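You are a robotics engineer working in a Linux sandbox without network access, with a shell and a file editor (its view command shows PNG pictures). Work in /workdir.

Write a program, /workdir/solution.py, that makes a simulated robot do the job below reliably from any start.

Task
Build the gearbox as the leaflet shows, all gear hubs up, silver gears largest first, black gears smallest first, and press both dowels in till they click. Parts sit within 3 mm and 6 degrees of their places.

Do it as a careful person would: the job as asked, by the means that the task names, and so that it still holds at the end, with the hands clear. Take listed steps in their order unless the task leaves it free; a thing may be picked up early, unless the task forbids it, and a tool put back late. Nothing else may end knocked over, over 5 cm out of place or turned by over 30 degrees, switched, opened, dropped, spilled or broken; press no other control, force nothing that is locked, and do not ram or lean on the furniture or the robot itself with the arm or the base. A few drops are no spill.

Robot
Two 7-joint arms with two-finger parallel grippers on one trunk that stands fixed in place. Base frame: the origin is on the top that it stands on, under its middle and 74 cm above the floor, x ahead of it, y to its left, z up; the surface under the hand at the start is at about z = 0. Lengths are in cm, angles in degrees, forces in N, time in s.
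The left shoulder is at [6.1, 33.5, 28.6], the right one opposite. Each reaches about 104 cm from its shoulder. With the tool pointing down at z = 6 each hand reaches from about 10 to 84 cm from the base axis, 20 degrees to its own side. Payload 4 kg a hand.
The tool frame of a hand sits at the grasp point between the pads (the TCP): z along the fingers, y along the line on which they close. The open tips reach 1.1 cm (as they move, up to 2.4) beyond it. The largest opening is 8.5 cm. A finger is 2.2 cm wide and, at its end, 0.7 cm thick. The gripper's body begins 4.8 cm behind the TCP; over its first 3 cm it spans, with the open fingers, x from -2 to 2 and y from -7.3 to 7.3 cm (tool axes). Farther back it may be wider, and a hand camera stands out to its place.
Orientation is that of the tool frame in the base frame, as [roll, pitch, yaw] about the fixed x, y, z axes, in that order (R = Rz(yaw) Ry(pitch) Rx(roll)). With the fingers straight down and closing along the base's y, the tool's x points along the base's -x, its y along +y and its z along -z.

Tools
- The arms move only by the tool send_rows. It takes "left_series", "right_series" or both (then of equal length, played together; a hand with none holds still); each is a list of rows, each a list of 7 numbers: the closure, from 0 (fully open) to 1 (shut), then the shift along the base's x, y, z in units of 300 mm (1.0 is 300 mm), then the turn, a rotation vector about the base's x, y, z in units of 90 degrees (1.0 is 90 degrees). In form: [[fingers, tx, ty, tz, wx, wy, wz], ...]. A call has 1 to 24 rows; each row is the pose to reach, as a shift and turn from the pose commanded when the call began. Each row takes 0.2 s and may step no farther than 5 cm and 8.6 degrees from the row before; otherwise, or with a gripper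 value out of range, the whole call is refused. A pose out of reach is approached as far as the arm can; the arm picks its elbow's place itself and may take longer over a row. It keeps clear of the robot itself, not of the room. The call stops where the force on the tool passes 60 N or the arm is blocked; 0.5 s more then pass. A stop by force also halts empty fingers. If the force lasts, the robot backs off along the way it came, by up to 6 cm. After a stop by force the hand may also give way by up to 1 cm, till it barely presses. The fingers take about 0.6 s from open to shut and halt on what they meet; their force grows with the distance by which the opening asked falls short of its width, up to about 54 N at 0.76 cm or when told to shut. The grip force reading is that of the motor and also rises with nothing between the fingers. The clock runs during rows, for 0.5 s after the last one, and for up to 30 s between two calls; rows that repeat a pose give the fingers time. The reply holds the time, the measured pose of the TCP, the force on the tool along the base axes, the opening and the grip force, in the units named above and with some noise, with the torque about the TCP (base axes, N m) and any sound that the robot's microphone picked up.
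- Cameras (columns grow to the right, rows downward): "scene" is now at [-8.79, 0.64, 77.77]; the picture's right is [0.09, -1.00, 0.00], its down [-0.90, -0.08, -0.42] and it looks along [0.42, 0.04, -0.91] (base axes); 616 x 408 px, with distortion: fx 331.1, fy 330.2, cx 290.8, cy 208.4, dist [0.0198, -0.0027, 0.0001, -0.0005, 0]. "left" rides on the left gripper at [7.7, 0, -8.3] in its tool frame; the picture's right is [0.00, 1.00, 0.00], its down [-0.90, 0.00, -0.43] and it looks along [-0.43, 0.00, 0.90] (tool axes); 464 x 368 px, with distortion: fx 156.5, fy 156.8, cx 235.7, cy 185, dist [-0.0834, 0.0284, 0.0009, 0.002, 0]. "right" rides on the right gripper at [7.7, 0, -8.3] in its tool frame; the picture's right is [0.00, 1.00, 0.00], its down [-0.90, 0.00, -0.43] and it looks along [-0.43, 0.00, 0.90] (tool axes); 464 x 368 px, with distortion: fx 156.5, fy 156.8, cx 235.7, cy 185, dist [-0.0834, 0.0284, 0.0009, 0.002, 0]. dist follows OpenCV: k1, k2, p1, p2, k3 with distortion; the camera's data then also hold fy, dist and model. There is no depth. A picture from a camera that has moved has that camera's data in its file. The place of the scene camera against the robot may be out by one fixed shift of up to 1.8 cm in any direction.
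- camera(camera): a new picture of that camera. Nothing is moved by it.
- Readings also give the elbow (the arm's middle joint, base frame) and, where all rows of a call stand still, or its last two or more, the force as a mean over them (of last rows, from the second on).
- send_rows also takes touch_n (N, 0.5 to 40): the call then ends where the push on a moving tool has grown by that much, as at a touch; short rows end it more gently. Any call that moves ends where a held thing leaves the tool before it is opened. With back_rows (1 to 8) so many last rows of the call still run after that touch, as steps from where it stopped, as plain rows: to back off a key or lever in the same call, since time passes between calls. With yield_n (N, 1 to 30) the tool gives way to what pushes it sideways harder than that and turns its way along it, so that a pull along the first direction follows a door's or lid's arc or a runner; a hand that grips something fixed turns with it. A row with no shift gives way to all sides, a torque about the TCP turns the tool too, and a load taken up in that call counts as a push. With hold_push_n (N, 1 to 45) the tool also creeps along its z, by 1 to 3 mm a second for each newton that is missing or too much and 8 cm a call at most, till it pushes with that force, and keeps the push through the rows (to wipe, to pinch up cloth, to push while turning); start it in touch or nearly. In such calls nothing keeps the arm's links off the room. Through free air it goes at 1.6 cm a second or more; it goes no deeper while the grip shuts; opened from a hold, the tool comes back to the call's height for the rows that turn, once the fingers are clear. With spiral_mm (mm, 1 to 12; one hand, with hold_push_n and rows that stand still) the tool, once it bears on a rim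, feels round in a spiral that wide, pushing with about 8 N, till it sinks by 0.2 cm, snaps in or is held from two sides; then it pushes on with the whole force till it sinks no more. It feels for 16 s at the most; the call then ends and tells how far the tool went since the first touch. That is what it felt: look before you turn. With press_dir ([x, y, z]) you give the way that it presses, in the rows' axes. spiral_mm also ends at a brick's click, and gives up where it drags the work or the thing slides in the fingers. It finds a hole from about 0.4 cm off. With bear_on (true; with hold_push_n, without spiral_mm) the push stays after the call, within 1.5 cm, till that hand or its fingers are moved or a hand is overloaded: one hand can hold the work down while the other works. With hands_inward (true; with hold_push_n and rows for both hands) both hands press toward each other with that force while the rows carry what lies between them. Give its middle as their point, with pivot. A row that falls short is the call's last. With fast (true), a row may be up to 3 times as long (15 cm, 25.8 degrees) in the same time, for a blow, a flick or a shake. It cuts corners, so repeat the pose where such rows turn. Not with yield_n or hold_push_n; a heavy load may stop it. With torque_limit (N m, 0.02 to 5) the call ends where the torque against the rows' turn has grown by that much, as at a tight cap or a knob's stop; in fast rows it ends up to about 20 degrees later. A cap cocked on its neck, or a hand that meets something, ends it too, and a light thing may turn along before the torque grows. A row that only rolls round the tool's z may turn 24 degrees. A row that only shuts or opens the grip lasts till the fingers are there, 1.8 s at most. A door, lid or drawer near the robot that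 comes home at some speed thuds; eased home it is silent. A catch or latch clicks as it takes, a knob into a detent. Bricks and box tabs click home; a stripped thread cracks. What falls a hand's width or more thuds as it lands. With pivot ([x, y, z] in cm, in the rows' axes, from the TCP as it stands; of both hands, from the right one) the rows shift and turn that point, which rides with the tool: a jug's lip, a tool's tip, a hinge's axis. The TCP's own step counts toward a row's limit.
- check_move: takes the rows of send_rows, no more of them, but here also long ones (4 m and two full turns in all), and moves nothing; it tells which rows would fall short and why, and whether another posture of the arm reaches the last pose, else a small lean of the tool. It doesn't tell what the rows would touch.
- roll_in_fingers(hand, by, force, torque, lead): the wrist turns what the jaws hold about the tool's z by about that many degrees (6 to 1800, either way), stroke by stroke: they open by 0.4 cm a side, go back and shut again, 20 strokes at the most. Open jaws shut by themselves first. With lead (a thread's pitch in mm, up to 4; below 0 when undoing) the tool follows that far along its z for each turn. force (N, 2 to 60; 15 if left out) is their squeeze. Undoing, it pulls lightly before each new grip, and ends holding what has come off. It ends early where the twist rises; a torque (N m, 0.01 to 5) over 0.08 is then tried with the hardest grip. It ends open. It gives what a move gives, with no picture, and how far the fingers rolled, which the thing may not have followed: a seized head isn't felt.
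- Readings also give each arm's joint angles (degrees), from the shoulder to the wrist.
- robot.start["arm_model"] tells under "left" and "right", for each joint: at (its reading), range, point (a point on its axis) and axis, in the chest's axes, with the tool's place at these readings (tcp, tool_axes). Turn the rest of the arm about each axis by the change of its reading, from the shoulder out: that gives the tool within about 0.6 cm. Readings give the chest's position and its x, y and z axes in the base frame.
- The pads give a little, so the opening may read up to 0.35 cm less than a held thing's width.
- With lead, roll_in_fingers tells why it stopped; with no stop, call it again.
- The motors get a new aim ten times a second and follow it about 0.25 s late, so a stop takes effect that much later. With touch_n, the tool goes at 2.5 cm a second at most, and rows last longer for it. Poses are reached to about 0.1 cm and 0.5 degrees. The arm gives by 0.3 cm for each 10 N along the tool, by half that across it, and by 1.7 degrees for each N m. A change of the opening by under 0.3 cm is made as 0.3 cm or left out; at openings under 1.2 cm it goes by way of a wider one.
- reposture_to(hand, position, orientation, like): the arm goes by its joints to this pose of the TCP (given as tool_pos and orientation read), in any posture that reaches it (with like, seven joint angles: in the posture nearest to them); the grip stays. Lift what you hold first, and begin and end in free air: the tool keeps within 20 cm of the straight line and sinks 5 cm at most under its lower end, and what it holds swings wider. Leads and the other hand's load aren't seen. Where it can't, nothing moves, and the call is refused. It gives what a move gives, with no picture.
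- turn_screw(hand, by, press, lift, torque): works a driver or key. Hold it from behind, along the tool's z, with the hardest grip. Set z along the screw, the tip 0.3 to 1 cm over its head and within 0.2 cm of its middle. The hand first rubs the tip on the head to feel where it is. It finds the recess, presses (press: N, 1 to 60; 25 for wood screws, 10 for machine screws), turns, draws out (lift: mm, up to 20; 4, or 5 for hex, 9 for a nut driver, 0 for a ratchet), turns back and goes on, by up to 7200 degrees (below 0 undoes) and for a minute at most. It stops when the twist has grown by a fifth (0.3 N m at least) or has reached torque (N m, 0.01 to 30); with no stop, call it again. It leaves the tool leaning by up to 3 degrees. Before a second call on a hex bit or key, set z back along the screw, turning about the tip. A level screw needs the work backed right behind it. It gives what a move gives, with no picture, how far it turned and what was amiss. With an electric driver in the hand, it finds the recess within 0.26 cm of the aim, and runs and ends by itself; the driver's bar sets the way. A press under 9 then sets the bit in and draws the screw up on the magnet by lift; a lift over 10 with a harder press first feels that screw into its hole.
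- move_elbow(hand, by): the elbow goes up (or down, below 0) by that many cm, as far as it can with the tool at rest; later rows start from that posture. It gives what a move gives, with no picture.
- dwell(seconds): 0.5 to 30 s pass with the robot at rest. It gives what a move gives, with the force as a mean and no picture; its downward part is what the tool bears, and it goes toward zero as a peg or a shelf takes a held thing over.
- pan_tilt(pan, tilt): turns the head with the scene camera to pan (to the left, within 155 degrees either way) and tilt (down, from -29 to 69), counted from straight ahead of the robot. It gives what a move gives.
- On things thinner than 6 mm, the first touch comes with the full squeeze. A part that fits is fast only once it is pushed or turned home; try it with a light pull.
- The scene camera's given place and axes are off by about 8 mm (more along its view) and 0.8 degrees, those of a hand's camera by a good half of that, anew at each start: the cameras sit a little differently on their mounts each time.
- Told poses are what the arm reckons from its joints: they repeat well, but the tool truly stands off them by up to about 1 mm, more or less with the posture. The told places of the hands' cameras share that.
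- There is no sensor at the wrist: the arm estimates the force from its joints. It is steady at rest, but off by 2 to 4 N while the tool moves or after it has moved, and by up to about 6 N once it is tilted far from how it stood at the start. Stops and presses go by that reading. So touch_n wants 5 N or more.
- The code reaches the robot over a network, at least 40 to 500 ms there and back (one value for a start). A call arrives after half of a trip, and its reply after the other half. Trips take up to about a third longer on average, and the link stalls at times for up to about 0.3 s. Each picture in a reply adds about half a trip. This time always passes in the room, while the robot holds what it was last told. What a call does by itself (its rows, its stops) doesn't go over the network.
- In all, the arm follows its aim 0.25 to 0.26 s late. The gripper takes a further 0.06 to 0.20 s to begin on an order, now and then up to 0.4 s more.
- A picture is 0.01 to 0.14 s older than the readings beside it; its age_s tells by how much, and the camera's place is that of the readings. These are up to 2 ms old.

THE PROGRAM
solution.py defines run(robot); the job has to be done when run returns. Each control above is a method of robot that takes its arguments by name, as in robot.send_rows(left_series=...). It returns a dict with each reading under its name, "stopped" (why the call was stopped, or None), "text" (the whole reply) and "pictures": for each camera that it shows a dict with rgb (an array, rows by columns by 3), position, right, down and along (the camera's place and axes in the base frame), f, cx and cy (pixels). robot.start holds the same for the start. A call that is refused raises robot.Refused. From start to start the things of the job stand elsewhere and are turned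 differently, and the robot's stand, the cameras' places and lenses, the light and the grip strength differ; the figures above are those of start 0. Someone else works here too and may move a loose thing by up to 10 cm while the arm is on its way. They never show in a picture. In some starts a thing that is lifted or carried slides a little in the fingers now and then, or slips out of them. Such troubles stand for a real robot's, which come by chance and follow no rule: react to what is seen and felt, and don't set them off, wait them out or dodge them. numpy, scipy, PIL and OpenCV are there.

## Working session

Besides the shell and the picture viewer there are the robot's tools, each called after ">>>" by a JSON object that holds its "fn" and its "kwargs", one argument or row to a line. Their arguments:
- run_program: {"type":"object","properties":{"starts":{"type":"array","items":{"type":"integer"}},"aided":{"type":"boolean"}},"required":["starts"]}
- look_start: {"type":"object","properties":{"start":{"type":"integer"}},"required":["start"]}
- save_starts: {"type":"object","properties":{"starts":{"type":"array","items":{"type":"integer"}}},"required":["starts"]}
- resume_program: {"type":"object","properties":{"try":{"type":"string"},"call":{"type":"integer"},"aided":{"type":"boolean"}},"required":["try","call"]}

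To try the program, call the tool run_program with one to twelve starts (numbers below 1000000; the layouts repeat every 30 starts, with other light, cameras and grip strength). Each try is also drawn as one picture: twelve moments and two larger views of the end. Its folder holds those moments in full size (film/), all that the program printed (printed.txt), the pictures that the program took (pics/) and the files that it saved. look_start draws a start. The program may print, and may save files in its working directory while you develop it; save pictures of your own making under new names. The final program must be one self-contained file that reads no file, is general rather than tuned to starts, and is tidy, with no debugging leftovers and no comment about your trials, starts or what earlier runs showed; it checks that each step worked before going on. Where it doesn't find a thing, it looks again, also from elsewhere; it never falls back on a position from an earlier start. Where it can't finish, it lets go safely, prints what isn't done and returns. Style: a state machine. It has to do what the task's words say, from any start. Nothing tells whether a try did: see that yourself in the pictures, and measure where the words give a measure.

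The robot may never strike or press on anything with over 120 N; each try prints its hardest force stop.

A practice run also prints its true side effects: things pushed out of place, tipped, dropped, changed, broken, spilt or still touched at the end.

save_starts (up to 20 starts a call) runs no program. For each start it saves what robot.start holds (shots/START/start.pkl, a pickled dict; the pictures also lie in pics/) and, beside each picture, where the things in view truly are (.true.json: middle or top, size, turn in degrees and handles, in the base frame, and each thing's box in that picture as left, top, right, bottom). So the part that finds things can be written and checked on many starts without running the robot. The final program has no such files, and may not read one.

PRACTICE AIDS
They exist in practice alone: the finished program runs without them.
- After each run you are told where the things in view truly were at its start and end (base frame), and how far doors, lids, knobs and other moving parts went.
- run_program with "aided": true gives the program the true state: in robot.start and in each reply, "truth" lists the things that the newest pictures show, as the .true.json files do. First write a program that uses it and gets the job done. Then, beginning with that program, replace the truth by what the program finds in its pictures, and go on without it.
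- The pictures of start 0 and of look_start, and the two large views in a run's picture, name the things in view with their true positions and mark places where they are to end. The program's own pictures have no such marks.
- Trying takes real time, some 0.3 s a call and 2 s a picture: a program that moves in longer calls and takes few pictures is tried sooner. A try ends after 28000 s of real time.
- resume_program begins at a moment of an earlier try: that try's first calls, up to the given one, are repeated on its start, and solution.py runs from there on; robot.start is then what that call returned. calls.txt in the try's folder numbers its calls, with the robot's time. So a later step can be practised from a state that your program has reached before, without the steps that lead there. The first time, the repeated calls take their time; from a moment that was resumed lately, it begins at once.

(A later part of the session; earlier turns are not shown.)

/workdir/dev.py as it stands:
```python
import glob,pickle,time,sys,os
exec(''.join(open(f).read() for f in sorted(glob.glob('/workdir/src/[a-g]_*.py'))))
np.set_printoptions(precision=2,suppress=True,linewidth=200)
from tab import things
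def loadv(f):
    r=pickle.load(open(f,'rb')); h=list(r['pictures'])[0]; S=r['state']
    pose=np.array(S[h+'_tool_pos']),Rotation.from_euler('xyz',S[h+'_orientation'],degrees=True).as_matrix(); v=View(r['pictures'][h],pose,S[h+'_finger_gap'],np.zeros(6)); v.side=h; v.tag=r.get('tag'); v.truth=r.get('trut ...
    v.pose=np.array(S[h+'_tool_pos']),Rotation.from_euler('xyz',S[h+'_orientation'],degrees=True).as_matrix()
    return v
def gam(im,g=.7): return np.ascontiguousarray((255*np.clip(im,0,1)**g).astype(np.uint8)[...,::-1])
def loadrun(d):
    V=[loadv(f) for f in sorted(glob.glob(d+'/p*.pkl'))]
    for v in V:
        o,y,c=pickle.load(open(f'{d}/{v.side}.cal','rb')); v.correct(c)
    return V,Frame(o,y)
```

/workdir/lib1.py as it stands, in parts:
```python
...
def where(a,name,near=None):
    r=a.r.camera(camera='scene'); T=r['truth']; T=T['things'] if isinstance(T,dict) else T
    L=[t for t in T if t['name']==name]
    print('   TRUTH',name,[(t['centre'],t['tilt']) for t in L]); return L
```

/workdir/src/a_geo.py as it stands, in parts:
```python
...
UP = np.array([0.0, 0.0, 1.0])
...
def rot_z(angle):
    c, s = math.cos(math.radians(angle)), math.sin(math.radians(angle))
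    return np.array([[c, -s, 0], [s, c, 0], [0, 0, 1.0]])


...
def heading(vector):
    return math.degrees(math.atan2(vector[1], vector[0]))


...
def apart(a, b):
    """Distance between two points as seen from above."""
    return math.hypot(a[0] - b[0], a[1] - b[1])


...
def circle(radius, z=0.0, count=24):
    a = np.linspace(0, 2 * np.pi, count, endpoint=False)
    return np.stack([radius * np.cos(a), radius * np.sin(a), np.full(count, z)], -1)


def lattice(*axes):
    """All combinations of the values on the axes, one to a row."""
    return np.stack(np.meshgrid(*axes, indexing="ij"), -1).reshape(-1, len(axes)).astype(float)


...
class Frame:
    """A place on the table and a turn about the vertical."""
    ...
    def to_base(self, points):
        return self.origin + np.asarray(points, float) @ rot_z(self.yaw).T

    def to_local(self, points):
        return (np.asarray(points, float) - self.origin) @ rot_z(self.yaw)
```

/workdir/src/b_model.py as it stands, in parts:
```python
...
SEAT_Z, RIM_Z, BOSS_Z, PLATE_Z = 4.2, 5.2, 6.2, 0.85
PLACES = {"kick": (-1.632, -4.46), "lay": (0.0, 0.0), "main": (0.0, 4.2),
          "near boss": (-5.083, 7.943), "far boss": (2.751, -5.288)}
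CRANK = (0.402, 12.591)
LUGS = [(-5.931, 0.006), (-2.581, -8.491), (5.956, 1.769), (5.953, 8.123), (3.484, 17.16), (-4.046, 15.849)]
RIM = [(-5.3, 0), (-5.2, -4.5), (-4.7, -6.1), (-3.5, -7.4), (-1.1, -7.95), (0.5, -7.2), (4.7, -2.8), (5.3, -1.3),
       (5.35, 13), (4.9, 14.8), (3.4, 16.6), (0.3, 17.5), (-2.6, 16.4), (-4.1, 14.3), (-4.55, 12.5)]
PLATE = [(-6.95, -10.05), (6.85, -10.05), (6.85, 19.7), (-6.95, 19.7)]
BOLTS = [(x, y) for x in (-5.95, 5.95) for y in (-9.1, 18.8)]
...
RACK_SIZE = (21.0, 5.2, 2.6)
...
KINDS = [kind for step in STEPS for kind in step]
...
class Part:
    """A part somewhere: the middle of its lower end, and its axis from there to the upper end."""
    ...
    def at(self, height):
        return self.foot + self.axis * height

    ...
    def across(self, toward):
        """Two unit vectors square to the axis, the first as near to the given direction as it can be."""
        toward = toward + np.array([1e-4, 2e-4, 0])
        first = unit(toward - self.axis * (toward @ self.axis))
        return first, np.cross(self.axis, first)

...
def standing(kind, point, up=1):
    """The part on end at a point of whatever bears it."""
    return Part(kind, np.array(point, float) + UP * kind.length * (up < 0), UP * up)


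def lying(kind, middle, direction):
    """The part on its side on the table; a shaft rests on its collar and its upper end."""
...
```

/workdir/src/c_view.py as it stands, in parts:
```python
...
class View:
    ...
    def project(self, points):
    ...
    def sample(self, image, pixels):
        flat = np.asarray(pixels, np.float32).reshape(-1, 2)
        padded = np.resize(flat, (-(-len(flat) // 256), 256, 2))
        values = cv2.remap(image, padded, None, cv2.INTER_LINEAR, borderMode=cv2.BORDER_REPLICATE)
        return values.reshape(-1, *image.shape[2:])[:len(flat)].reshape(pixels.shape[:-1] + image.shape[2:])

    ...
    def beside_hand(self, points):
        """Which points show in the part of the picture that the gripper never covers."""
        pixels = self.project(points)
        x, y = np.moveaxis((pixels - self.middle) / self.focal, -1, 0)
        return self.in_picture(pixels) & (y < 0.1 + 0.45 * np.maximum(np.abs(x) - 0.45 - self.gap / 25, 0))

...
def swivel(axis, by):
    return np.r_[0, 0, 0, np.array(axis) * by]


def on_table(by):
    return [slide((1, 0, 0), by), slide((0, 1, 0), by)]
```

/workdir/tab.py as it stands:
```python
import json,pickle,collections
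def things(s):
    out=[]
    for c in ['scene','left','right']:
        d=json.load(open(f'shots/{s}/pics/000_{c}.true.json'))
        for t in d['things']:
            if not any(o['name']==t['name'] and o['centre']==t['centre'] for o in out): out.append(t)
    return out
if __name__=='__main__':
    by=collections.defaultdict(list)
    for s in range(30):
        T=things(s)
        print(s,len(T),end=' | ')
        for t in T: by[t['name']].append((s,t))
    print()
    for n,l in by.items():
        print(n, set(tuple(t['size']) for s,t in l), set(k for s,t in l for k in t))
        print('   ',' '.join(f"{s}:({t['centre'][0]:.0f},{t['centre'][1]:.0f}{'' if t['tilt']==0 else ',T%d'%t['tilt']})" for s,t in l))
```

View /workdir/v/a.png

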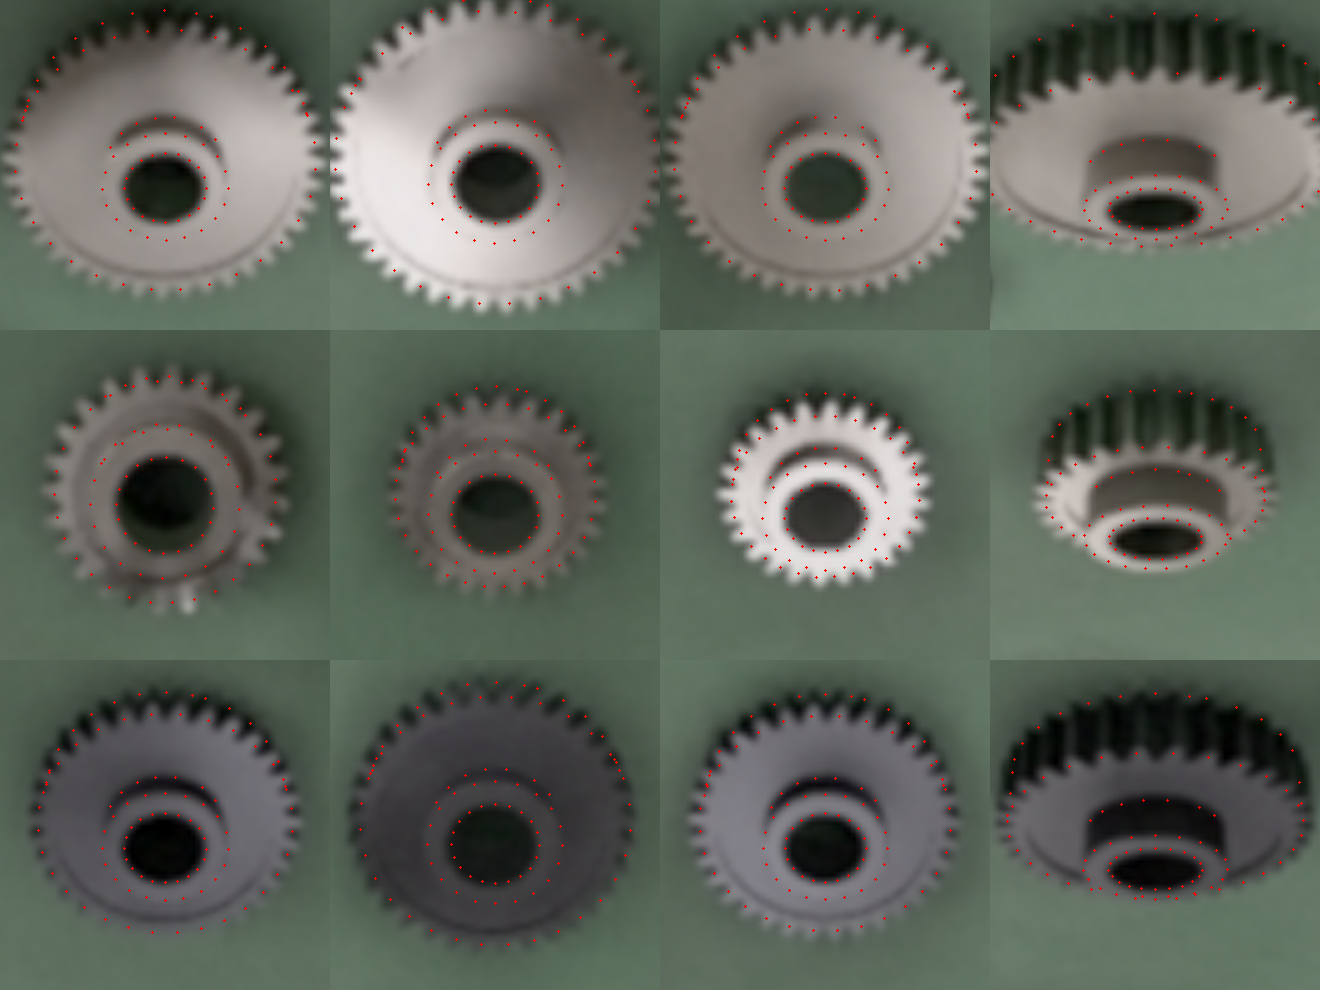

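```bash
cd /workdir/src; cat > e_room.py <<'E'
# ---------------------------------------------------------------- the table

CELL, CORNER = 0.2, np.array([-12.0, -80.0])
GRID = lattice(CORNER[0] + CELL * np.arange(480), CORNER[1] + CELL * np.arange(800), [0]).reshape(480, 800, 3)
TALL = 27.0
# Brightness (as a logarithm), red over green and green over blue, with the picture balanced on the mat.
TINTS = {"silver": (-0.55, -0.01, 0.04), "black": (-1.4, -0.04, -0.01), "brass": (-1.0, 0.24, 0.7),
         "orange": (-0.8, 0.33, 0.2)}


def cells(points):
    index = np.round((points[..., :2] - CORNER) / CELL).astype(int)
    return np.clip(index[..., 0], 0, GRID.shape[0] - 1), np.clip(index[..., 1], 0, GRID.shape[1] - 1)


def footprint(frame, outline):
    corners = frame.to_base([(x, y, 0) for x, y, *_ in outline])
    drawn = np.round((corners[:, :2] - CORNER)[:, ::-1] / CELL * 16).astype(np.int32)
    return cv2.fillPoly(np.zeros(GRID.shape[:2], np.uint8), [drawn], 1, shift=4)


def disc(radius):
    reach = np.arange(-round(radius / CELL), round(radius / CELL) + 1) * CELL
    return (np.hypot(*np.meshgrid(reach, reach)) < radius + CELL / 2).astype(np.uint8)


def rectangle(length, width):
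    return [(x * length / 2, y * width / 2) for x, y in ((-1, -1), (1, -1), (1, 1), (-1, 1))]


def section(views, z):
    """For each cell at this height, how unlike the mat it looks in the picture where it looks most like it."""
    least = np.full(GRID.shape[:2], 9, np.float32)
    for view in views:
        near = np.linalg.norm(GRID + UP * z - view.position, axis=-1) < 48
        points = GRID[near] + UP * z
        oddness = view.sample(view.oddness, view.project(points))
        least[near] = np.minimum(least[near], np.where(view.beside_hand(points), oddness, 9))
    return least


def find_rack(views):
    """The wooden rack's frame, or None."""
    solid = cv2.resize((section(views, RACK_SIZE[2]) > 0.4).astype(np.float32), None, fx=0.5, fy=0.5,
                       interpolation=cv2.INTER_AREA)
    around = lattice(*[np.arange(-32, 33) * 2 * CELL] * 2, [0]).reshape(65, 65, 3)
    best = (0.6, None)
    for yaw in range(0, 180, 2):
        outside = (np.abs(around @ rot_z(yaw))[..., :2] - np.array(RACK_SIZE[:2]) / 2).max(-1)
        inner, outer = (-1.2 < outside) & (outside < 0), (0 < outside) & (outside < 1.2)
        match = cv2.matchTemplate(solid, (inner / inner.sum() - outer / outer.sum()).astype(np.float32), cv2.TM_CCORR)
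        _, score, _, (column, row) = cv2.minMaxLoc(match)
        if score > best[0]:
            best = score, Frame(GRID[2 * (row + 32), 2 * (column + 32)] + (CELL / 2, CELL / 2, 0), yaw)
    return best[1]


def face_points(part, eye):
    """Points on the part at which the eye sees its own colour."""
    kind = part.kind
    if kind.form in ("shaft", "dowel"):
        return np.array([part.at(height) for height in np.linspace(0.2, 0.95, 12) * kind.length])
    radii = (0.95, max(kind.radius - 0.5, 1.1))
    face = np.concatenate([circle(radius, 1.0 * ((eye - part.middle) @ part.axis > 0)) for radius in radii])
    return part.foot + face @ np.array([*part.across(UP), part.axis])


def off_colour(part, views):
    """How far the colour at the part's place is from that of its kind; about 1 between two kinds."""
    seen = [np.median(view.sample(view.colour, view.project(face_points(part, view.position))), 0) for view in views]
    red, green, blue = tone = np.log(np.array(seen) + 0.02).mean(0)
    return float(np.linalg.norm((np.array([tone.mean(), red - green, green - blue]) - TINTS[part.kind.colour])
                                / (1.0, 0.3, 0.3)))


def freedoms_of(part, by):
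    """The ways in which a part at rest may be off its guessed place."""
    on_end = abs(part.axis[2]) > 0.9
    return on_table(by) + ([] if on_end else [swivel(UP, 40 / part.kind.length + 2)])


def nearest_views(views, point, count=3):
    showing = [view for view in views if view.beside_hand(point)]
    return sorted(showing, key=lambda view: np.linalg.norm(view.position - point))[:count]


class Room:
    """What stands where on the table, as a survey has shown it and as the work has changed it since."""

    def __init__(self, views, case, fitted):
        self.views, self.case, self.fitted = views, case, fitted
        self.rack = find_rack(views)
        self.oddness = section(views, 1.0)
        known = cv2.dilate(footprint(case, PLATE), disc(0.2))
        if self.rack:
            known |= footprint(self.rack, rectangle(RACK_SIZE[0] + 0.8, RACK_SIZE[1] + 0.8))
        solid = (self.oddness > 0.27).astype(np.uint8) & ~known
        bulky = cv2.dilate(cv2.morphologyEx(solid, cv2.MORPH_OPEN, np.ones((25, 25), np.uint8)), disc(0.6))
        self.small = cv2.morphologyEx(solid & ~bulky, cv2.MORPH_OPEN, np.ones((2, 2), np.uint8))
        self.fixed = self.fixed_heights(bulky)
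        self.loose = []

    def fixed_heights(self, bulky):
        case, local = self.case, self.case.to_local(GRID)
        beyond = (bulky > 0) & (local[..., 0] > 10) & (np.abs(local[..., 1]) < 58)
        leaflet = beyond & (np.abs(local[..., 1] - 4) < 32)
        heights = np.where(beyond, TALL, 4.0 * bulky)
        heights[leaflet] = np.minimum(1.8 * CELL * np.cumsum(leaflet, 0), TALL)[leaflet]
        rim = footprint(case, RIM)
        layers = [(footprint(case, PLATE), PLATE_Z), (rim, SEAT_Z), (cv2.morphologyEx(rim, cv2.MORPH_GRADIENT, disc(0.25)), RIM_Z),
                  (rim & (np.abs(local[..., 1] - 7.2) < 0.3), RIM_Z)]
        layers += [(footprint(case, circle(0.68) + (*middle, 0)), z) for places, z in ((BOLTS, 1.4), (LUGS, RIM_Z))
                   for middle in places]
        layers += [(footprint(case, circle(1.04) + (*PLACES[name], 0)), BOSS_Z) for name in ("near boss", "far boss")]
        layers += [(footprint(Frame(np.array([6.0, y, 0]), 0), circle(4.8)), TALL) for y in (-33, 33)]
        layers.append((footprint(Frame(np.array([-3.0, 0, 0]), 0), rectangle(14, 7)), TALL))
        if self.rack:
            layers.append((footprint(self.rack, rectangle(*RACK_SIZE[:2])), RACK_SIZE[2]))
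        for mask, z in layers:
            heights = np.maximum(heights, mask * z)
        return heights.astype(np.float32)

    def guesses(self, kinds):
        """For each thing that may be a part, the ways in which one of the kinds could be resting there."""
        rings = [kind for kind in kinds if kind.form not in ("shaft", "dowel")]
        rods = [kind for kind in kinds if kind not in rings]
        rest = cv2.morphologyEx(self.small, cv2.MORPH_CLOSE, disc(0.2))
        for outline in cv2.findContours(rest, cv2.RETR_EXTERNAL, cv2.CHAIN_APPROX_SIMPLE)[0]:
            cv2.fillPoly(rest, [outline], 1)
        while True:
            _, radius, _, (column, row) = cv2.minMaxLoc(cv2.distanceTransform(rest, cv2.DIST_L2, 5) * CELL)
            if radius < 1.2:
                break
            cv2.circle(rest, (column, row), round((radius + 0.45) / CELL), 0, -1)
            yield [standing(kind, GRID[row, column]) for kind in rings if abs(kind.radius - radius) < 0.75]
        count, labels = cv2.connectedComponents(rest)
        for points in (GRID[labels == label] for label in range(1, count)):
            if len(points) * CELL ** 2 < 0.4:
                continue
            along = np.linalg.svd(points - points.mean(0), full_matrices=False)[2][0]
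            reach = (points - points.mean(0)) @ along
            middle, length = points.mean(0) + along * (reach.min() + reach.max()) / 2, np.ptp(reach)
            yield ([lying(kind, middle, heading(along * way)) for kind in rods if abs(kind.length - length) < 2
                    for way in ((1, -1) if kind.form == "shaft" else (1,))]
                   + [standing(kind, middle) for kind in rods if length < 3.2])
        if self.rack:
            for x in (-8, -3, 3, 8):
                yield [standing(kind, self.rack.to_base((x, 0, 0.7))) for kind in rods if kind.form == "shaft"]

    def judge(self, guess):
        """The guess fitted to the pictures, and how badly it matches them."""
        views = nearest_views(self.views, guess.middle)
        if not views:
            return guess, math.inf
        part, score = fit(guess, views, freedoms_of(guess, 0.8))
        return part, 0.15 * off_colour(part, views) - score

    def find_parts(self, kinds):
        """Decides which of the things seen is which part."""
        things = []
        for guesses in self.guesses({replace(kind, place="") for kind in kinds}):
            best = {}
            for part, cost in map(self.judge, guesses):
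                if cost < best.get(part.kind.name, (None, 0.0))[1]:
                    best[part.kind.name] = part, cost
            things.append(best)
        costs = np.array([[thing.get(kind.name, (None, 0.0))[1] for thing in things] for kind in kinds])
        self.loose = [replace(things[j][kinds[i].name][0], kind=kinds[i])
                      for i, j in zip(*linear_sum_assignment(costs)) if costs[i, j] < -0.12]
        return things

    def seat(self, kind, case=None):
        """The part in its place in the case."""
        return Part(kind, (case or self.case).to_base((*PLACES[kind.place], kind.seated)), UP)

    def heights(self, without=None):
        heights = self.fixed.copy()
        for part in self.loose + [self.seat(kind) for kind in self.fitted]:
            if part is not without:
                skin = part.skin(0.18)
                np.maximum.at(heights, cells(skin), skin[:, 2])
        return Heights(heights)


class Heights:
    """How high things stand at each place, and so whether a hand is clear of them."""
    MARGINS = (0.2, 0.4, 0.8, 1.6)

    def __init__(self, heights):
        self.bare = heights
        self.grown = [cv2.dilate(heights, disc(margin)) for margin in self.MARGINS]

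    def headroom(self, points, level):
        """How far the points could go straight down and still keep that level's margin."""
        below = self.grown[level][cells(points)]
        return float((points[..., 2] - below - (below > 0) * self.MARGINS[level] * 0.4).min())

    def tightness(self, points):
        """0 with ample room, more the closer the points come to anything, and infinite where they touch."""
        for level, cost in ((3, 0.0), (2, 0.7), (1, 2.0), (0, 6.0)):
            if self.headroom(points, level) > 0:
                return cost
        return math.inf


E
cd ..; cat > t.py <<'E'
from dev import *
out=[]
for s in (36,37,38,40,48,52):
    V,case=loadrun(f'runs/020_start{s}'); V=[v for v in V if v.tag!='cal']
    t0=time.time(); r=Room(V,case,[]); t1=time.time(); th=r.find_parts(KINDS); print(s,'time %.1f %.1f'%(t1-t0,time.time()-t1),len(r.loose),len(th),r.rack)
    T=things(s%30)
    for t in T:
        L=[p for p in r.loose if p.kind.name==t['name']]
        e=min([np.linalg.norm(p.middle-t['centre']) for p in L],default=99)
        if e>.35: print('   BAD',t['name'],t['centre'],round(e,2),[p.middle for p in L])
    own=[];marg=[];false=[]
    for b in th:
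        if not b: continue
        l=sorted(b.values(),key=lambda x:x[1]); p=l[0][0]; t=min(T,key=lambda t:apart(t['centre'],p.middle))
        if apart(t['centre'],p.middle)>1: false.append((p.kind.name[:12],p.middle.round(0).tolist(),round(l[0][1],2)))
        else:
            c=b.get(t['name'],(0,0))[1]; o=min([x[1] for n,x in b.items() if n!=t['name']],default=0); own.append(f"{''.join(w[:2] for w in t['name'].split()[:2])}{c:.2f}/{o:.2f}".replace('-0.','.'))
    print('  ',*own); print('   false',false)
    H=r.heights().bare; out.append(cv2.resize(cv2.applyColorMap((np.sqrt(H/27)*255).astype(np.uint8)[::-1,::-1],cv2.COLORMAP_TURBO),None,fx=.6,fy=.6))
cv2.imwrite('v/a.png',np.vstack([np.hstack(out[:3]),np.hstack(out[3:])]))
E
python3 t.py
```

```text
36 time 0.9 5.1 15 20 Frame(origin=array([ 44.9, -32.3,   0. ]), yaw=96)
   BAD hollow dowel [28.9, -11.9, 1.7] 27.34 [array([ 33.15, -38.89,   0.6 ])]
   lasi.52/.46 lasi.47/.38 labl.38/.32 mesi.56/.48 mebl.39/.36 kipi.52/.22 smsi.56/.49 sebe.57/.36 smbl.35/.35 sebe.50/.30 kira.35/.29 shki.37/.10 hodo.35/0.00 sila.15/.10 blma.23/.07
   false [('black mainsh', [43.0, -22.0, 6.0], -0.14), ('black mainsh', [45.0, -22.0, 6.0], -0.12), ('black mainsh', [65.0, -51.0, 6.0], -0.1), ('silver laysh', [45.0, -41.0, 6.0], -0.06), ('silver laysh', [44.0, -34.0, 6.0], -0.05)]
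37 time 0.9 4.8 14 18 Frame(origin=array([ 38.9, -37.9,   0. ]), yaw=92)
   BAD silver layshaft [38.6, -35.1, 6.0] 99 []
   BAD short kick spindle [28.5, -21.0, 4.6] 99 []
   BAD hollow dowel [42.0, -11.2, 0.6] 1.13 [array([ 51.14, -36.52,   0.6 ]), array([ 42.75, -10.35,   0.6 ])]
   lasi.51/.46 lasi.51/.43 labl.32/.27 mesi.48/.42 kipi.44/.16 mebl.28/.25 smsi.43/.33 sebe.50/.35 sebe.52/.32 smbl.28/.27 kira.28/.19 hodo.35/.05 sila.12/.13 blma.17/.02
   false [('hollow dowel', [43.0, -10.0, 1.0], -0.36), ('silver laysh', [42.0, -43.0, 1.0], -0.04), ('silver laysh', [40.0, -45.0, 6.0], -0.07), ('silver laysh', [39.0, -40.0, 6.0], -0.08)]
38 time 1.0 5.2 16 21 Frame(origin=array([ 38.9, -35.1,   0. ]), yaw=88)
   BAD silver layshaft [39.0, -32.1, 6.0] 31.51 [array([ 59.79, -55.77,   5.25])]
   lasi.54/.47 lasi.36/.33 labl.29/.23 mesi.53/.44 kipi.49/.21 mebl.32/.30 smsi.45/.41 smbl.39/.33 sebe.57/.40 sebe.56/.37 kira.28/.24 shki.38/0.00 hodo.35/.04 hodo.37/0.00 sila.18/.12 blma.22/.06
   false [('hollow dowel', [35.0, -42.0, 1.0], -0.13), ('hollow dowel', [60.0, -56.0, 1.0], -0.32), ('short kick s', [63.0, -53.0, 4.0], -0.03), ('black mainsh', [39.0, -44.0, 7.0], -0.03), ('black mainsh', [40.0, -38.0, 7.0], -0.07)]
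40 time 0.9 5.0 16 21 Frame(origin=array([ 42.9, -16.7,   0. ]), yaw=86)
   lasi.41/.32 lasi.46/.38 labl.39/.34 mesi.44/.39 kipi.44/.15 mebl.40/.37 sebe.46/.30 smsi.46/.36 sebe.58/.38 smbl.28/.28 kira.28/.23 shki.28/0.00 hodo.32/0.00 hodo.38/.08 sila.19/.16 blma.22/.06
   false [('hollow dowel', [-6.0, 19.0, 1.0], -0.08), ('hollow dowel', [2.0, -25.0, 1.0], -0.12), ('black mainsh', [47.0, -20.0, 6.0], -0.08), ('black mainsh', [43.0, -24.0, 7.0], -0.03), ('silver laysh', [43.0, -19.0, 6.0], -0.05)]
48 time 0.9 5.3 16 22 Frame(origin=array([ 40.9, -17.9,   0. ]), yaw=90)
   BAD hollow dowel [13.6, -13.8, 0.6] 59.88 [array([ 63.3 , -48.42,   1.2 ]), array([ 60.  , -51.65,   1.2 ])]
   BAD hollow dowel [49.8, -25.2, 0.6] 26.86 [array([ 63.3 , -48.42,   1.2 ]), array([ 60.  , -51.65,   1.2 ])]
   lasi.58/.49 lasi.54/.46 labl.39/.32 kipi.51/.25 mesi.51/.41 mebl.37/.35 smsi.59/.52 sebe.55/.36 smbl.43/.39 sebe.56/.38 kira.27/.19 hodo.38/0.00 shki.42/0.00 hodo.34/0.00 sila.23/.15 blma.22/.05
   false [('black mainsh', [-5.0, 19.0, 6.0], -0.16), ('hollow dowel', [40.0, -28.0, 1.0], -0.11), ('hollow dowel', [60.0, -52.0, 1.0], -0.39), ('hollow dowel', [63.0, -48.0, 1.0], -0.43), ('black mainsh', [41.0, -25.0, 7.0], -0.04), ('silver laysh', [41.0, -20.0, 6.0], -0.06)]
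52 time 0.9 4.7 16 19 Frame(origin=array([ 40.5, -27.1,   0. ]), yaw=88)
   lasi.53/.44 lasi.52/.46 mesi.47/.40 labl.33/.29 kipi.45/.14 mebl.27/.25 smsi.49/.44 sebe.57/.39 sebe.51/.31 smbl.28/.26 kira.34/.23 shki.16/0.00 hodo.42/.09 hodo.39/.07 sila.18/.12 blma.23/.07
   false [('black mainsh', [65.0, -51.0, 6.0], -0.11), ('silver laysh', [39.0, -36.0, 6.0], -0.07), ('black mainsh', [40.0, -31.0, 7.0], -0.09)]
```

View /workdir/v/a.png

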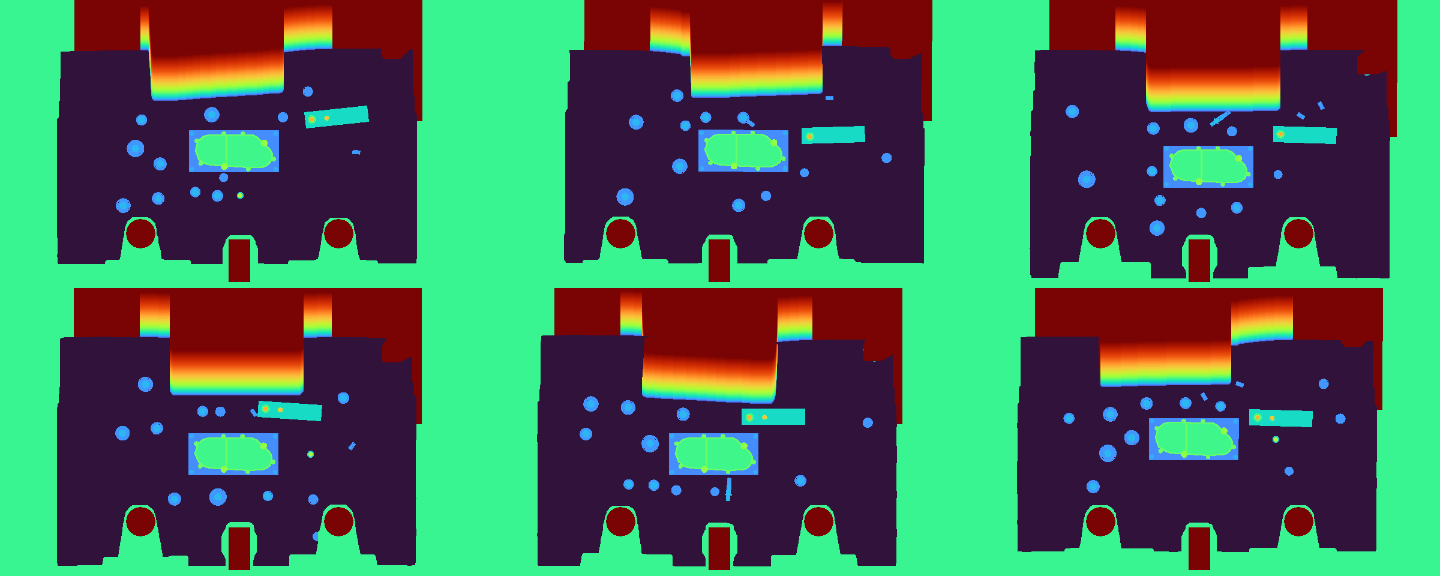

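```bash
cd /workdir && ls -la . src && cat src/a_geo.py src/b_model.py
```

```text
.:
total 108
drwxr-xr-x  8 agent agent  4096 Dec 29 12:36 .
drwxr-xr-x 22 root  root   4096 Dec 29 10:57 ..
-rw-r--r--  1 agent agent  2706 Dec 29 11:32 cam0.py
-rw-r--r--  1 agent agent   937 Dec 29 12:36 dev.py
-rw-r--r--  1 agent agent  2314 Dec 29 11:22 lib0.py
-rw-r--r--  1 agent agent  5378 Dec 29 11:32 lib1.py
-rw-r--r--  1 agent agent   120 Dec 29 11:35 log.sh
drwxr-xr-x  2 agent agent  4096 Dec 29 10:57 pics
-rw-r--r--  1 agent agent  1398 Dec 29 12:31 rec.py
drwxr-xr-x 36 agent agent  4096 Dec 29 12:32 runs
-rw-r--r--  1 agent agent   716 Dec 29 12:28 s1.py
drwxr-xr-x 32 agent agent  4096 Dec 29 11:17 shots
-rw-r--r--  1 agent agent 18880 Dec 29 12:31 solution.py
drwxr-xr-x  2 agent agent  4096 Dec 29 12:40 src
drwxr-xr-x  3 agent agent  4096 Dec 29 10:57 start0
-rw-r--r--  1 agent agent  1036 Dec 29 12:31 survey_t.py
-rw-r--r--  1 agent agent  1328 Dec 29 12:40 t.py
-rw-r--r--  1 agent agent  1167 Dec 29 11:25 t1.py
-rw-r--r--  1 agent agent  1164 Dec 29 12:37 t2.py
-rw-r--r--  1 agent agent  3066 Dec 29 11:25 t3.py
-rw-r--r--  1 agent agent   755 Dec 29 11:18 tab.py
drwxr-xr-x  2 agent agent  4096 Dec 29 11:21 v

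src:
total 56
drwxr-xr-x 2 agent agent  4096 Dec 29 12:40 .
drwxr-xr-x 8 agent agent  4096 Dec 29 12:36 ..
-rw-r--r-- 1 agent agent  2203 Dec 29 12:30 a_geo.py
-rw-r--r-- 1 agent agent  9361 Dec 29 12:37 b_model.py
-rw-r--r-- 1 agent agent 10554 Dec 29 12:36 c_view.py
-rw-r--r-- 1 agent agent  6494 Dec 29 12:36 d_arm.py
-rw-r--r-- 1 agent agent 10366 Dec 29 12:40 e_room.py
"""Builds the gearbox: shafts, gears, ratchet and bearings in the leaflet's order, then the two dowels.

Lengths are in cm, angles in degrees and forces in N; places are in the robot's base frame.
"""
import math
from dataclasses import dataclass, replace

import cv2
import numpy as np
from scipy.optimize import least_squares, linear_sum_assignment
from scipy.spatial.transform import Rotation

UP = np.array([0.0, 0.0, 1.0])


# ---------------------------------------------------------------- geometry

def rot_z(angle):
    c, s = math.cos(math.radians(angle)), math.sin(math.radians(angle))
    return np.array([[c, -s, 0], [s, c, 0], [0, 0, 1.0]])


def rot_y(angle):
    c, s = math.cos(math.radians(angle)), math.sin(math.radians(angle))
    return np.array([[c, 0, s], [0, 1.0, 0], [-s, 0, c]])


def turn(vector):
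    return Rotation.from_rotvec(vector, degrees=True).as_matrix()


def wrap(angle):
    return (angle + 180) % 360 - 180


def unit(vector):
    return vector / np.maximum(np.linalg.norm(vector, axis=-1, keepdims=True), 1e-9)


def heading(vector):
    return math.degrees(math.atan2(vector[1], vector[0]))


def at_height(point, z):
    return np.array([point[0], point[1], z], float)


def apart(a, b):
    """Distance between two points as seen from above."""
    return math.hypot(a[0] - b[0], a[1] - b[1])


def facing(yaw, lean=0.0):
    """Tool axes with the fingers down; a positive lean lowers the camera's side."""
    return rot_z(yaw) @ rot_y(180 - lean)


def circle(radius, z=0.0, count=24):
    a = np.linspace(0, 2 * np.pi, count, endpoint=False)
    return np.stack([radius * np.cos(a), radius * np.sin(a), np.full(count, z)], -1)


def lattice(*axes):
    """All combinations of the values on the axes, one to a row."""
    return np.stack(np.meshgrid(*axes, indexing="ij"), -1).reshape(-1, len(axes)).astype(float)


@dataclass
class Frame:
    """A place on the table and a turn about the vertical."""
    origin: np.ndarray
    yaw: float

    def to_base(self, points):
        return self.origin + np.asarray(points, float) @ rot_z(self.yaw).T

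    def to_local(self, points):
        return (np.asarray(points, float) - self.origin) @ rot_z(self.yaw)


# ---------------------------------------------------------------- the gearbox

# The case's frame has its origin under the layshaft's seat and its y toward the crank.
SEAT_Z, RIM_Z, BOSS_Z, PLATE_Z = 4.2, 5.2, 6.2, 0.85
PLACES = {"kick": (-1.632, -4.46), "lay": (0.0, 0.0), "main": (0.0, 4.2),
          "near boss": (-5.083, 7.943), "far boss": (2.751, -5.288)}
CRANK = (0.402, 12.591)
LUGS = [(-5.931, 0.006), (-2.581, -8.491), (5.956, 1.769), (5.953, 8.123), (3.484, 17.16), (-4.046, 15.849)]
RIM = [(-5.3, 0), (-5.2, -4.5), (-4.7, -6.1), (-3.5, -7.4), (-1.1, -7.95), (0.5, -7.2), (4.7, -2.8), (5.3, -1.3),
       (5.35, 13), (4.9, 14.8), (3.4, 16.6), (0.3, 17.5), (-2.6, 16.4), (-4.1, 14.3), (-4.55, 12.5)]
PLATE = [(-6.95, -10.05), (6.85, -10.05), (6.85, 19.7), (-6.95, 19.7)]
BOLTS = [(x, y) for x in (-5.95, 5.95) for y in (-9.1, 18.8)]
# Round marks on the case: the middle, a radius where it gets darker outward and one where it gets brighter.
MARKS = ([((*PLACES[name], SEAT_Z), 0.877, 1.244) for name in ("kick", "lay", "main")]
         + [((*CRANK, 3.8), 1.64, 2.224)]
         + [((*PLACES[name], BOSS_Z), 1.04, 0.668) for name in ("near boss", "far boss")]
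         + [((*lug, RIM_Z), 0.683, 0.301) for lug in LUGS])
RACK_SIZE = (21.0, 5.2, 2.6)


@dataclass(frozen=True)
class Kind:
    """A part as a stack of discs, each a radius and the height of its top, and where it belongs."""
    name: str
    form: str
    colour: str
    discs: tuple
    bore: float
    place: str
    seated: float

    @property
    def length(self):
        return self.discs[-1][1]

    @property
    def radius(self):
        return max(radius for radius, _ in self.discs)

    def radius_at(self, heights):
        radii, tops = zip(*self.discs)
        return np.append(radii, 0)[np.searchsorted(tops, heights)] * (np.asarray(heights) >= 0)


def shaft(name, colour, collar, shoulder, length, place):
    return Kind(name, "shaft", colour, ((0.58, 1.9), collar, (0.7, shoulder), (0.58, length)), 0, place, 2.33)


def gear(name, colour, diameter, place, seated):
    return Kind(name, "gear", colour, ((diameter / 2, 1.0), (1.125, 1.6)), 0.73, place, seated)


def bearing(place):
    return Kind("sealed bearing", "bearing", "orange", ((1.6, 1.0),), 0.62, place, 10.9)


def dowel(place):
    return Kind("hollow dowel", "dowel", "silver", ((0.6, 2.4),), 0.38, place, 5.2)


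# The leaflet's steps 2 to 8; within a step the order is free.
STEPS = [
    [shaft("short kick spindle", "brass", (1.05, 2.15), 5.1, 7.5, "kick"),
     shaft("silver layshaft", "silver", (1.05, 2.15), 8.57, 10.5, "lay"),
     shaft("black mainshaft", "black", (1.3, 3.75), 8.57, 11.9, "main")],
    [gear("kick pinion", "brass", 3.7, "kick", 4.5), gear("largest silver gear", "silver", 5.6, "lay", 4.5)],
    [Kind("kick ratchet", "ring", "black", ((1.4, 1.0),), 0.73, "kick", 6.1),
     gear("small black gear", "black", 3.3, "main", 6.1), gear("large silver gear", "silver", 4.9, "lay", 6.1)],
    [gear("medium black gear", "black", 4.0, "main", 7.7), gear("medium silver gear", "silver", 4.2, "lay", 7.7)],
    [gear("large black gear", "black", 4.7, "main", 9.3), gear("small silver gear", "silver", 3.5, "lay", 9.3)],
    [bearing("main"), bearing("lay")],
    [dowel("near boss"), dowel("far boss")],
]
KINDS = [kind for step in STEPS for kind in step]


@dataclass
class Part:
    """A part somewhere: the middle of its lower end, and its axis from there to the upper end."""
    kind: Kind
    foot: np.ndarray
    axis: np.ndarray

    def at(self, height):
        return self.foot + self.axis * height

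    @property
    def middle(self):
        return self.at(self.kind.length / 2)

    def moved(self, shift, rotation=np.eye(3)):
        """The part shifted, and turned about its middle."""
        axis = rotation @ self.axis
        return Part(self.kind, self.middle + shift - axis * self.kind.length / 2, axis)

    def across(self, toward):
        """Two unit vectors square to the axis, the first as near to the given direction as it can be."""
        toward = toward + np.array([1e-4, 2e-4, 0])
        first = unit(toward - self.axis * (toward @ self.axis))
        return first, np.cross(self.axis, first)

    def skin(self, spacing=0.3):
        """Points all over its outside."""
        frame, bottom, points = np.array([*self.across(UP), self.axis]), 0.0, []
        for radius, top in self.kind.discs:
            count = math.ceil(2 * math.pi * radius / spacing)
            points += [circle(radius, z, count) for z in np.linspace(bottom, top, math.ceil((top - bottom) / spacing) + 1)]
            points += [circle(r, z, count) for r in np.arange(0, radius, spacing) for z in (bottom, top)]
            bottom = top
        return self.foot + np.concatenate(points) @ frame

    def hides(self, points, eye):
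        """Which points it hides from the eye."""
        depths = np.r_[0.12:1:0.12, 1:self.kind.length + 2 * self.kind.radius:0.25]
        ray = points[..., None, :] + unit(eye - points)[..., None, :] * depths[:, None] - self.foot
        height = ray @ self.axis
        off = np.linalg.norm(ray - height[..., None] * self.axis, axis=-1)
        return ((off < self.kind.radius_at(height) - 0.03) & (off >= self.kind.bore)).any(-1)

    def edges(self, eye):
        """Its edges and outlines as the eye sees them, in short pieces of five points each."""
        near, aside = self.across(eye - self.middle)
        kind, pieces, bottom = self.kind, [], 0.0

        def on_skin(radius, angle, height):
            return self.foot + radius * (np.cos(angle)[:, None] * near + np.sin(angle)[:, None] * aside) + height[:, None] * self.axis

        def add_circle(radius, height):
            count = 12 if radius > 1.2 else 8 if radius > 0.65 else 6
            pieces.extend(on_skin(radius, (k + np.linspace(-0.4, 0.4, 5)) * 2 * np.pi / count, np.full(5, height))
                          for k in range(count))

        for radius, top in kind.discs:
            add_circle(radius, bottom)
            add_circle(radius, top)
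            distance = (eye - self.middle) @ near
            if distance > 2 * radius and top - bottom > 0.8:
                count, graze = math.ceil((top - bottom) / 1.3), math.acos(radius / distance)
                pieces.extend(on_skin(radius, np.full(5, side * graze), bottom + (k + np.linspace(0.1, 0.9, 5)) * (top - bottom) / count)
                              for k in range(count) for side in (-1, 1))
            bottom = top
        upper_end = kind.length * ((eye - self.middle) @ self.axis > 0)
        for radius in (kind.bore,) * (kind.bore > 0) + (0.9, 1.3) * (kind.form == "bearing"):
            add_circle(radius, upper_end)
        pieces = np.array(pieces)
        return pieces[~self.hides(pieces, eye).any(1)]


def standing(kind, point, up=1):
    """The part on end at a point of whatever bears it."""
    return Part(kind, np.array(point, float) + UP * kind.length * (up < 0), UP * up)


def lying(kind, middle, direction):
    """The part on its side on the table; a shaft rests on its collar and its upper end."""
    radius, top = max(kind.discs)
    slope = (kind.discs[-1][0] - radius) / (kind.length - top) if kind.form == "shaft" else 0.0
    axis = unit(np.array([math.cos(math.radians(direction)), math.sin(math.radians(direction)), slope]))
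    middle = at_height(middle, radius + axis[2] * (kind.length / 2 - top))
    return Part(kind, middle - axis * kind.length / 2, axis)


# ---------------------------------------------------------------- the gripper's shape

WIDEST = 8.53
PALM = 4.8


def tip_reach(gap):
    """How far the fingertips stand beyond the grasp point."""
    return float(np.interp(gap, [0, 1.25, 2.93, 4.24, 5.52, 6.85, WIDEST], [2.45, 2.47, 2.40, 2.26, 2.03, 1.73, 1.12]))


def hand_prisms(gap):
    """Pads, links and palm in the tool's axes: each an anticlockwise outline in y and z, and its half width in x."""
    inner, tip = gap / 2, tip_reach(gap)
    pad = [(inner, tip), (inner, tip - 3.9), (inner + 1.3, tip - 3.9), (inner + 1.3, tip - 0.7), (inner + 0.7, tip)]
    link = [(inner + 0.1, tip - 3.9), (0.9, -8), (4, -10), (5.8 + gap * 0.18, -7.4), (inner + 2.9, tip - 4.3)]
    palm = [(-2, -PALM), (-4.3, -7), (-4.3, -10), (4.3, -10), (4.3, -7), (2, -PALM)]
    fingers = [(np.array(pad), 1.1), (np.array(link), 1.9)]
    return fingers + [(outline[::-1] * (-1, 1), width) for outline, width in fingers] + [(np.array(palm), 2.0)]


def hand_points(gap):
    """Points on the outside of the gripper, its camera and the wrist, in the tool's axes."""
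    points = []
    for corners, half_width in hand_prisms(gap):
        for a, b in zip(corners, np.roll(corners, -1, 0)):
            line = np.linspace(a, b, math.ceil(np.linalg.norm(b - a) / 0.7), endpoint=False)
            points += [np.c_[np.full(len(line), x), line] for x in np.linspace(-half_width, half_width, 4)]
    points += [circle(3.8, z, 24) for z in np.arange(-10, -20, -1.5)] + [circle(4.7, z, 16) for z in range(-20, -36, -3)]
    points.append(lattice([6.2, 7, 7.9, 8.8, 9.6], [-1.5, -0.75, 0, 0.75, 1.5], [-8.1, -11.5]))
    points.append(lattice([4.2, 5.2], [-0.5, 0.5], [-10.3]))
    points.append(lattice([4, 6, 8.4], np.linspace(-4.6, 4.6, 9), [-13.2, -17.5]))
    points.append(lattice([-5.2], [-2, 0, 2], [-8.5, -12]))
    return np.concatenate(points)
```

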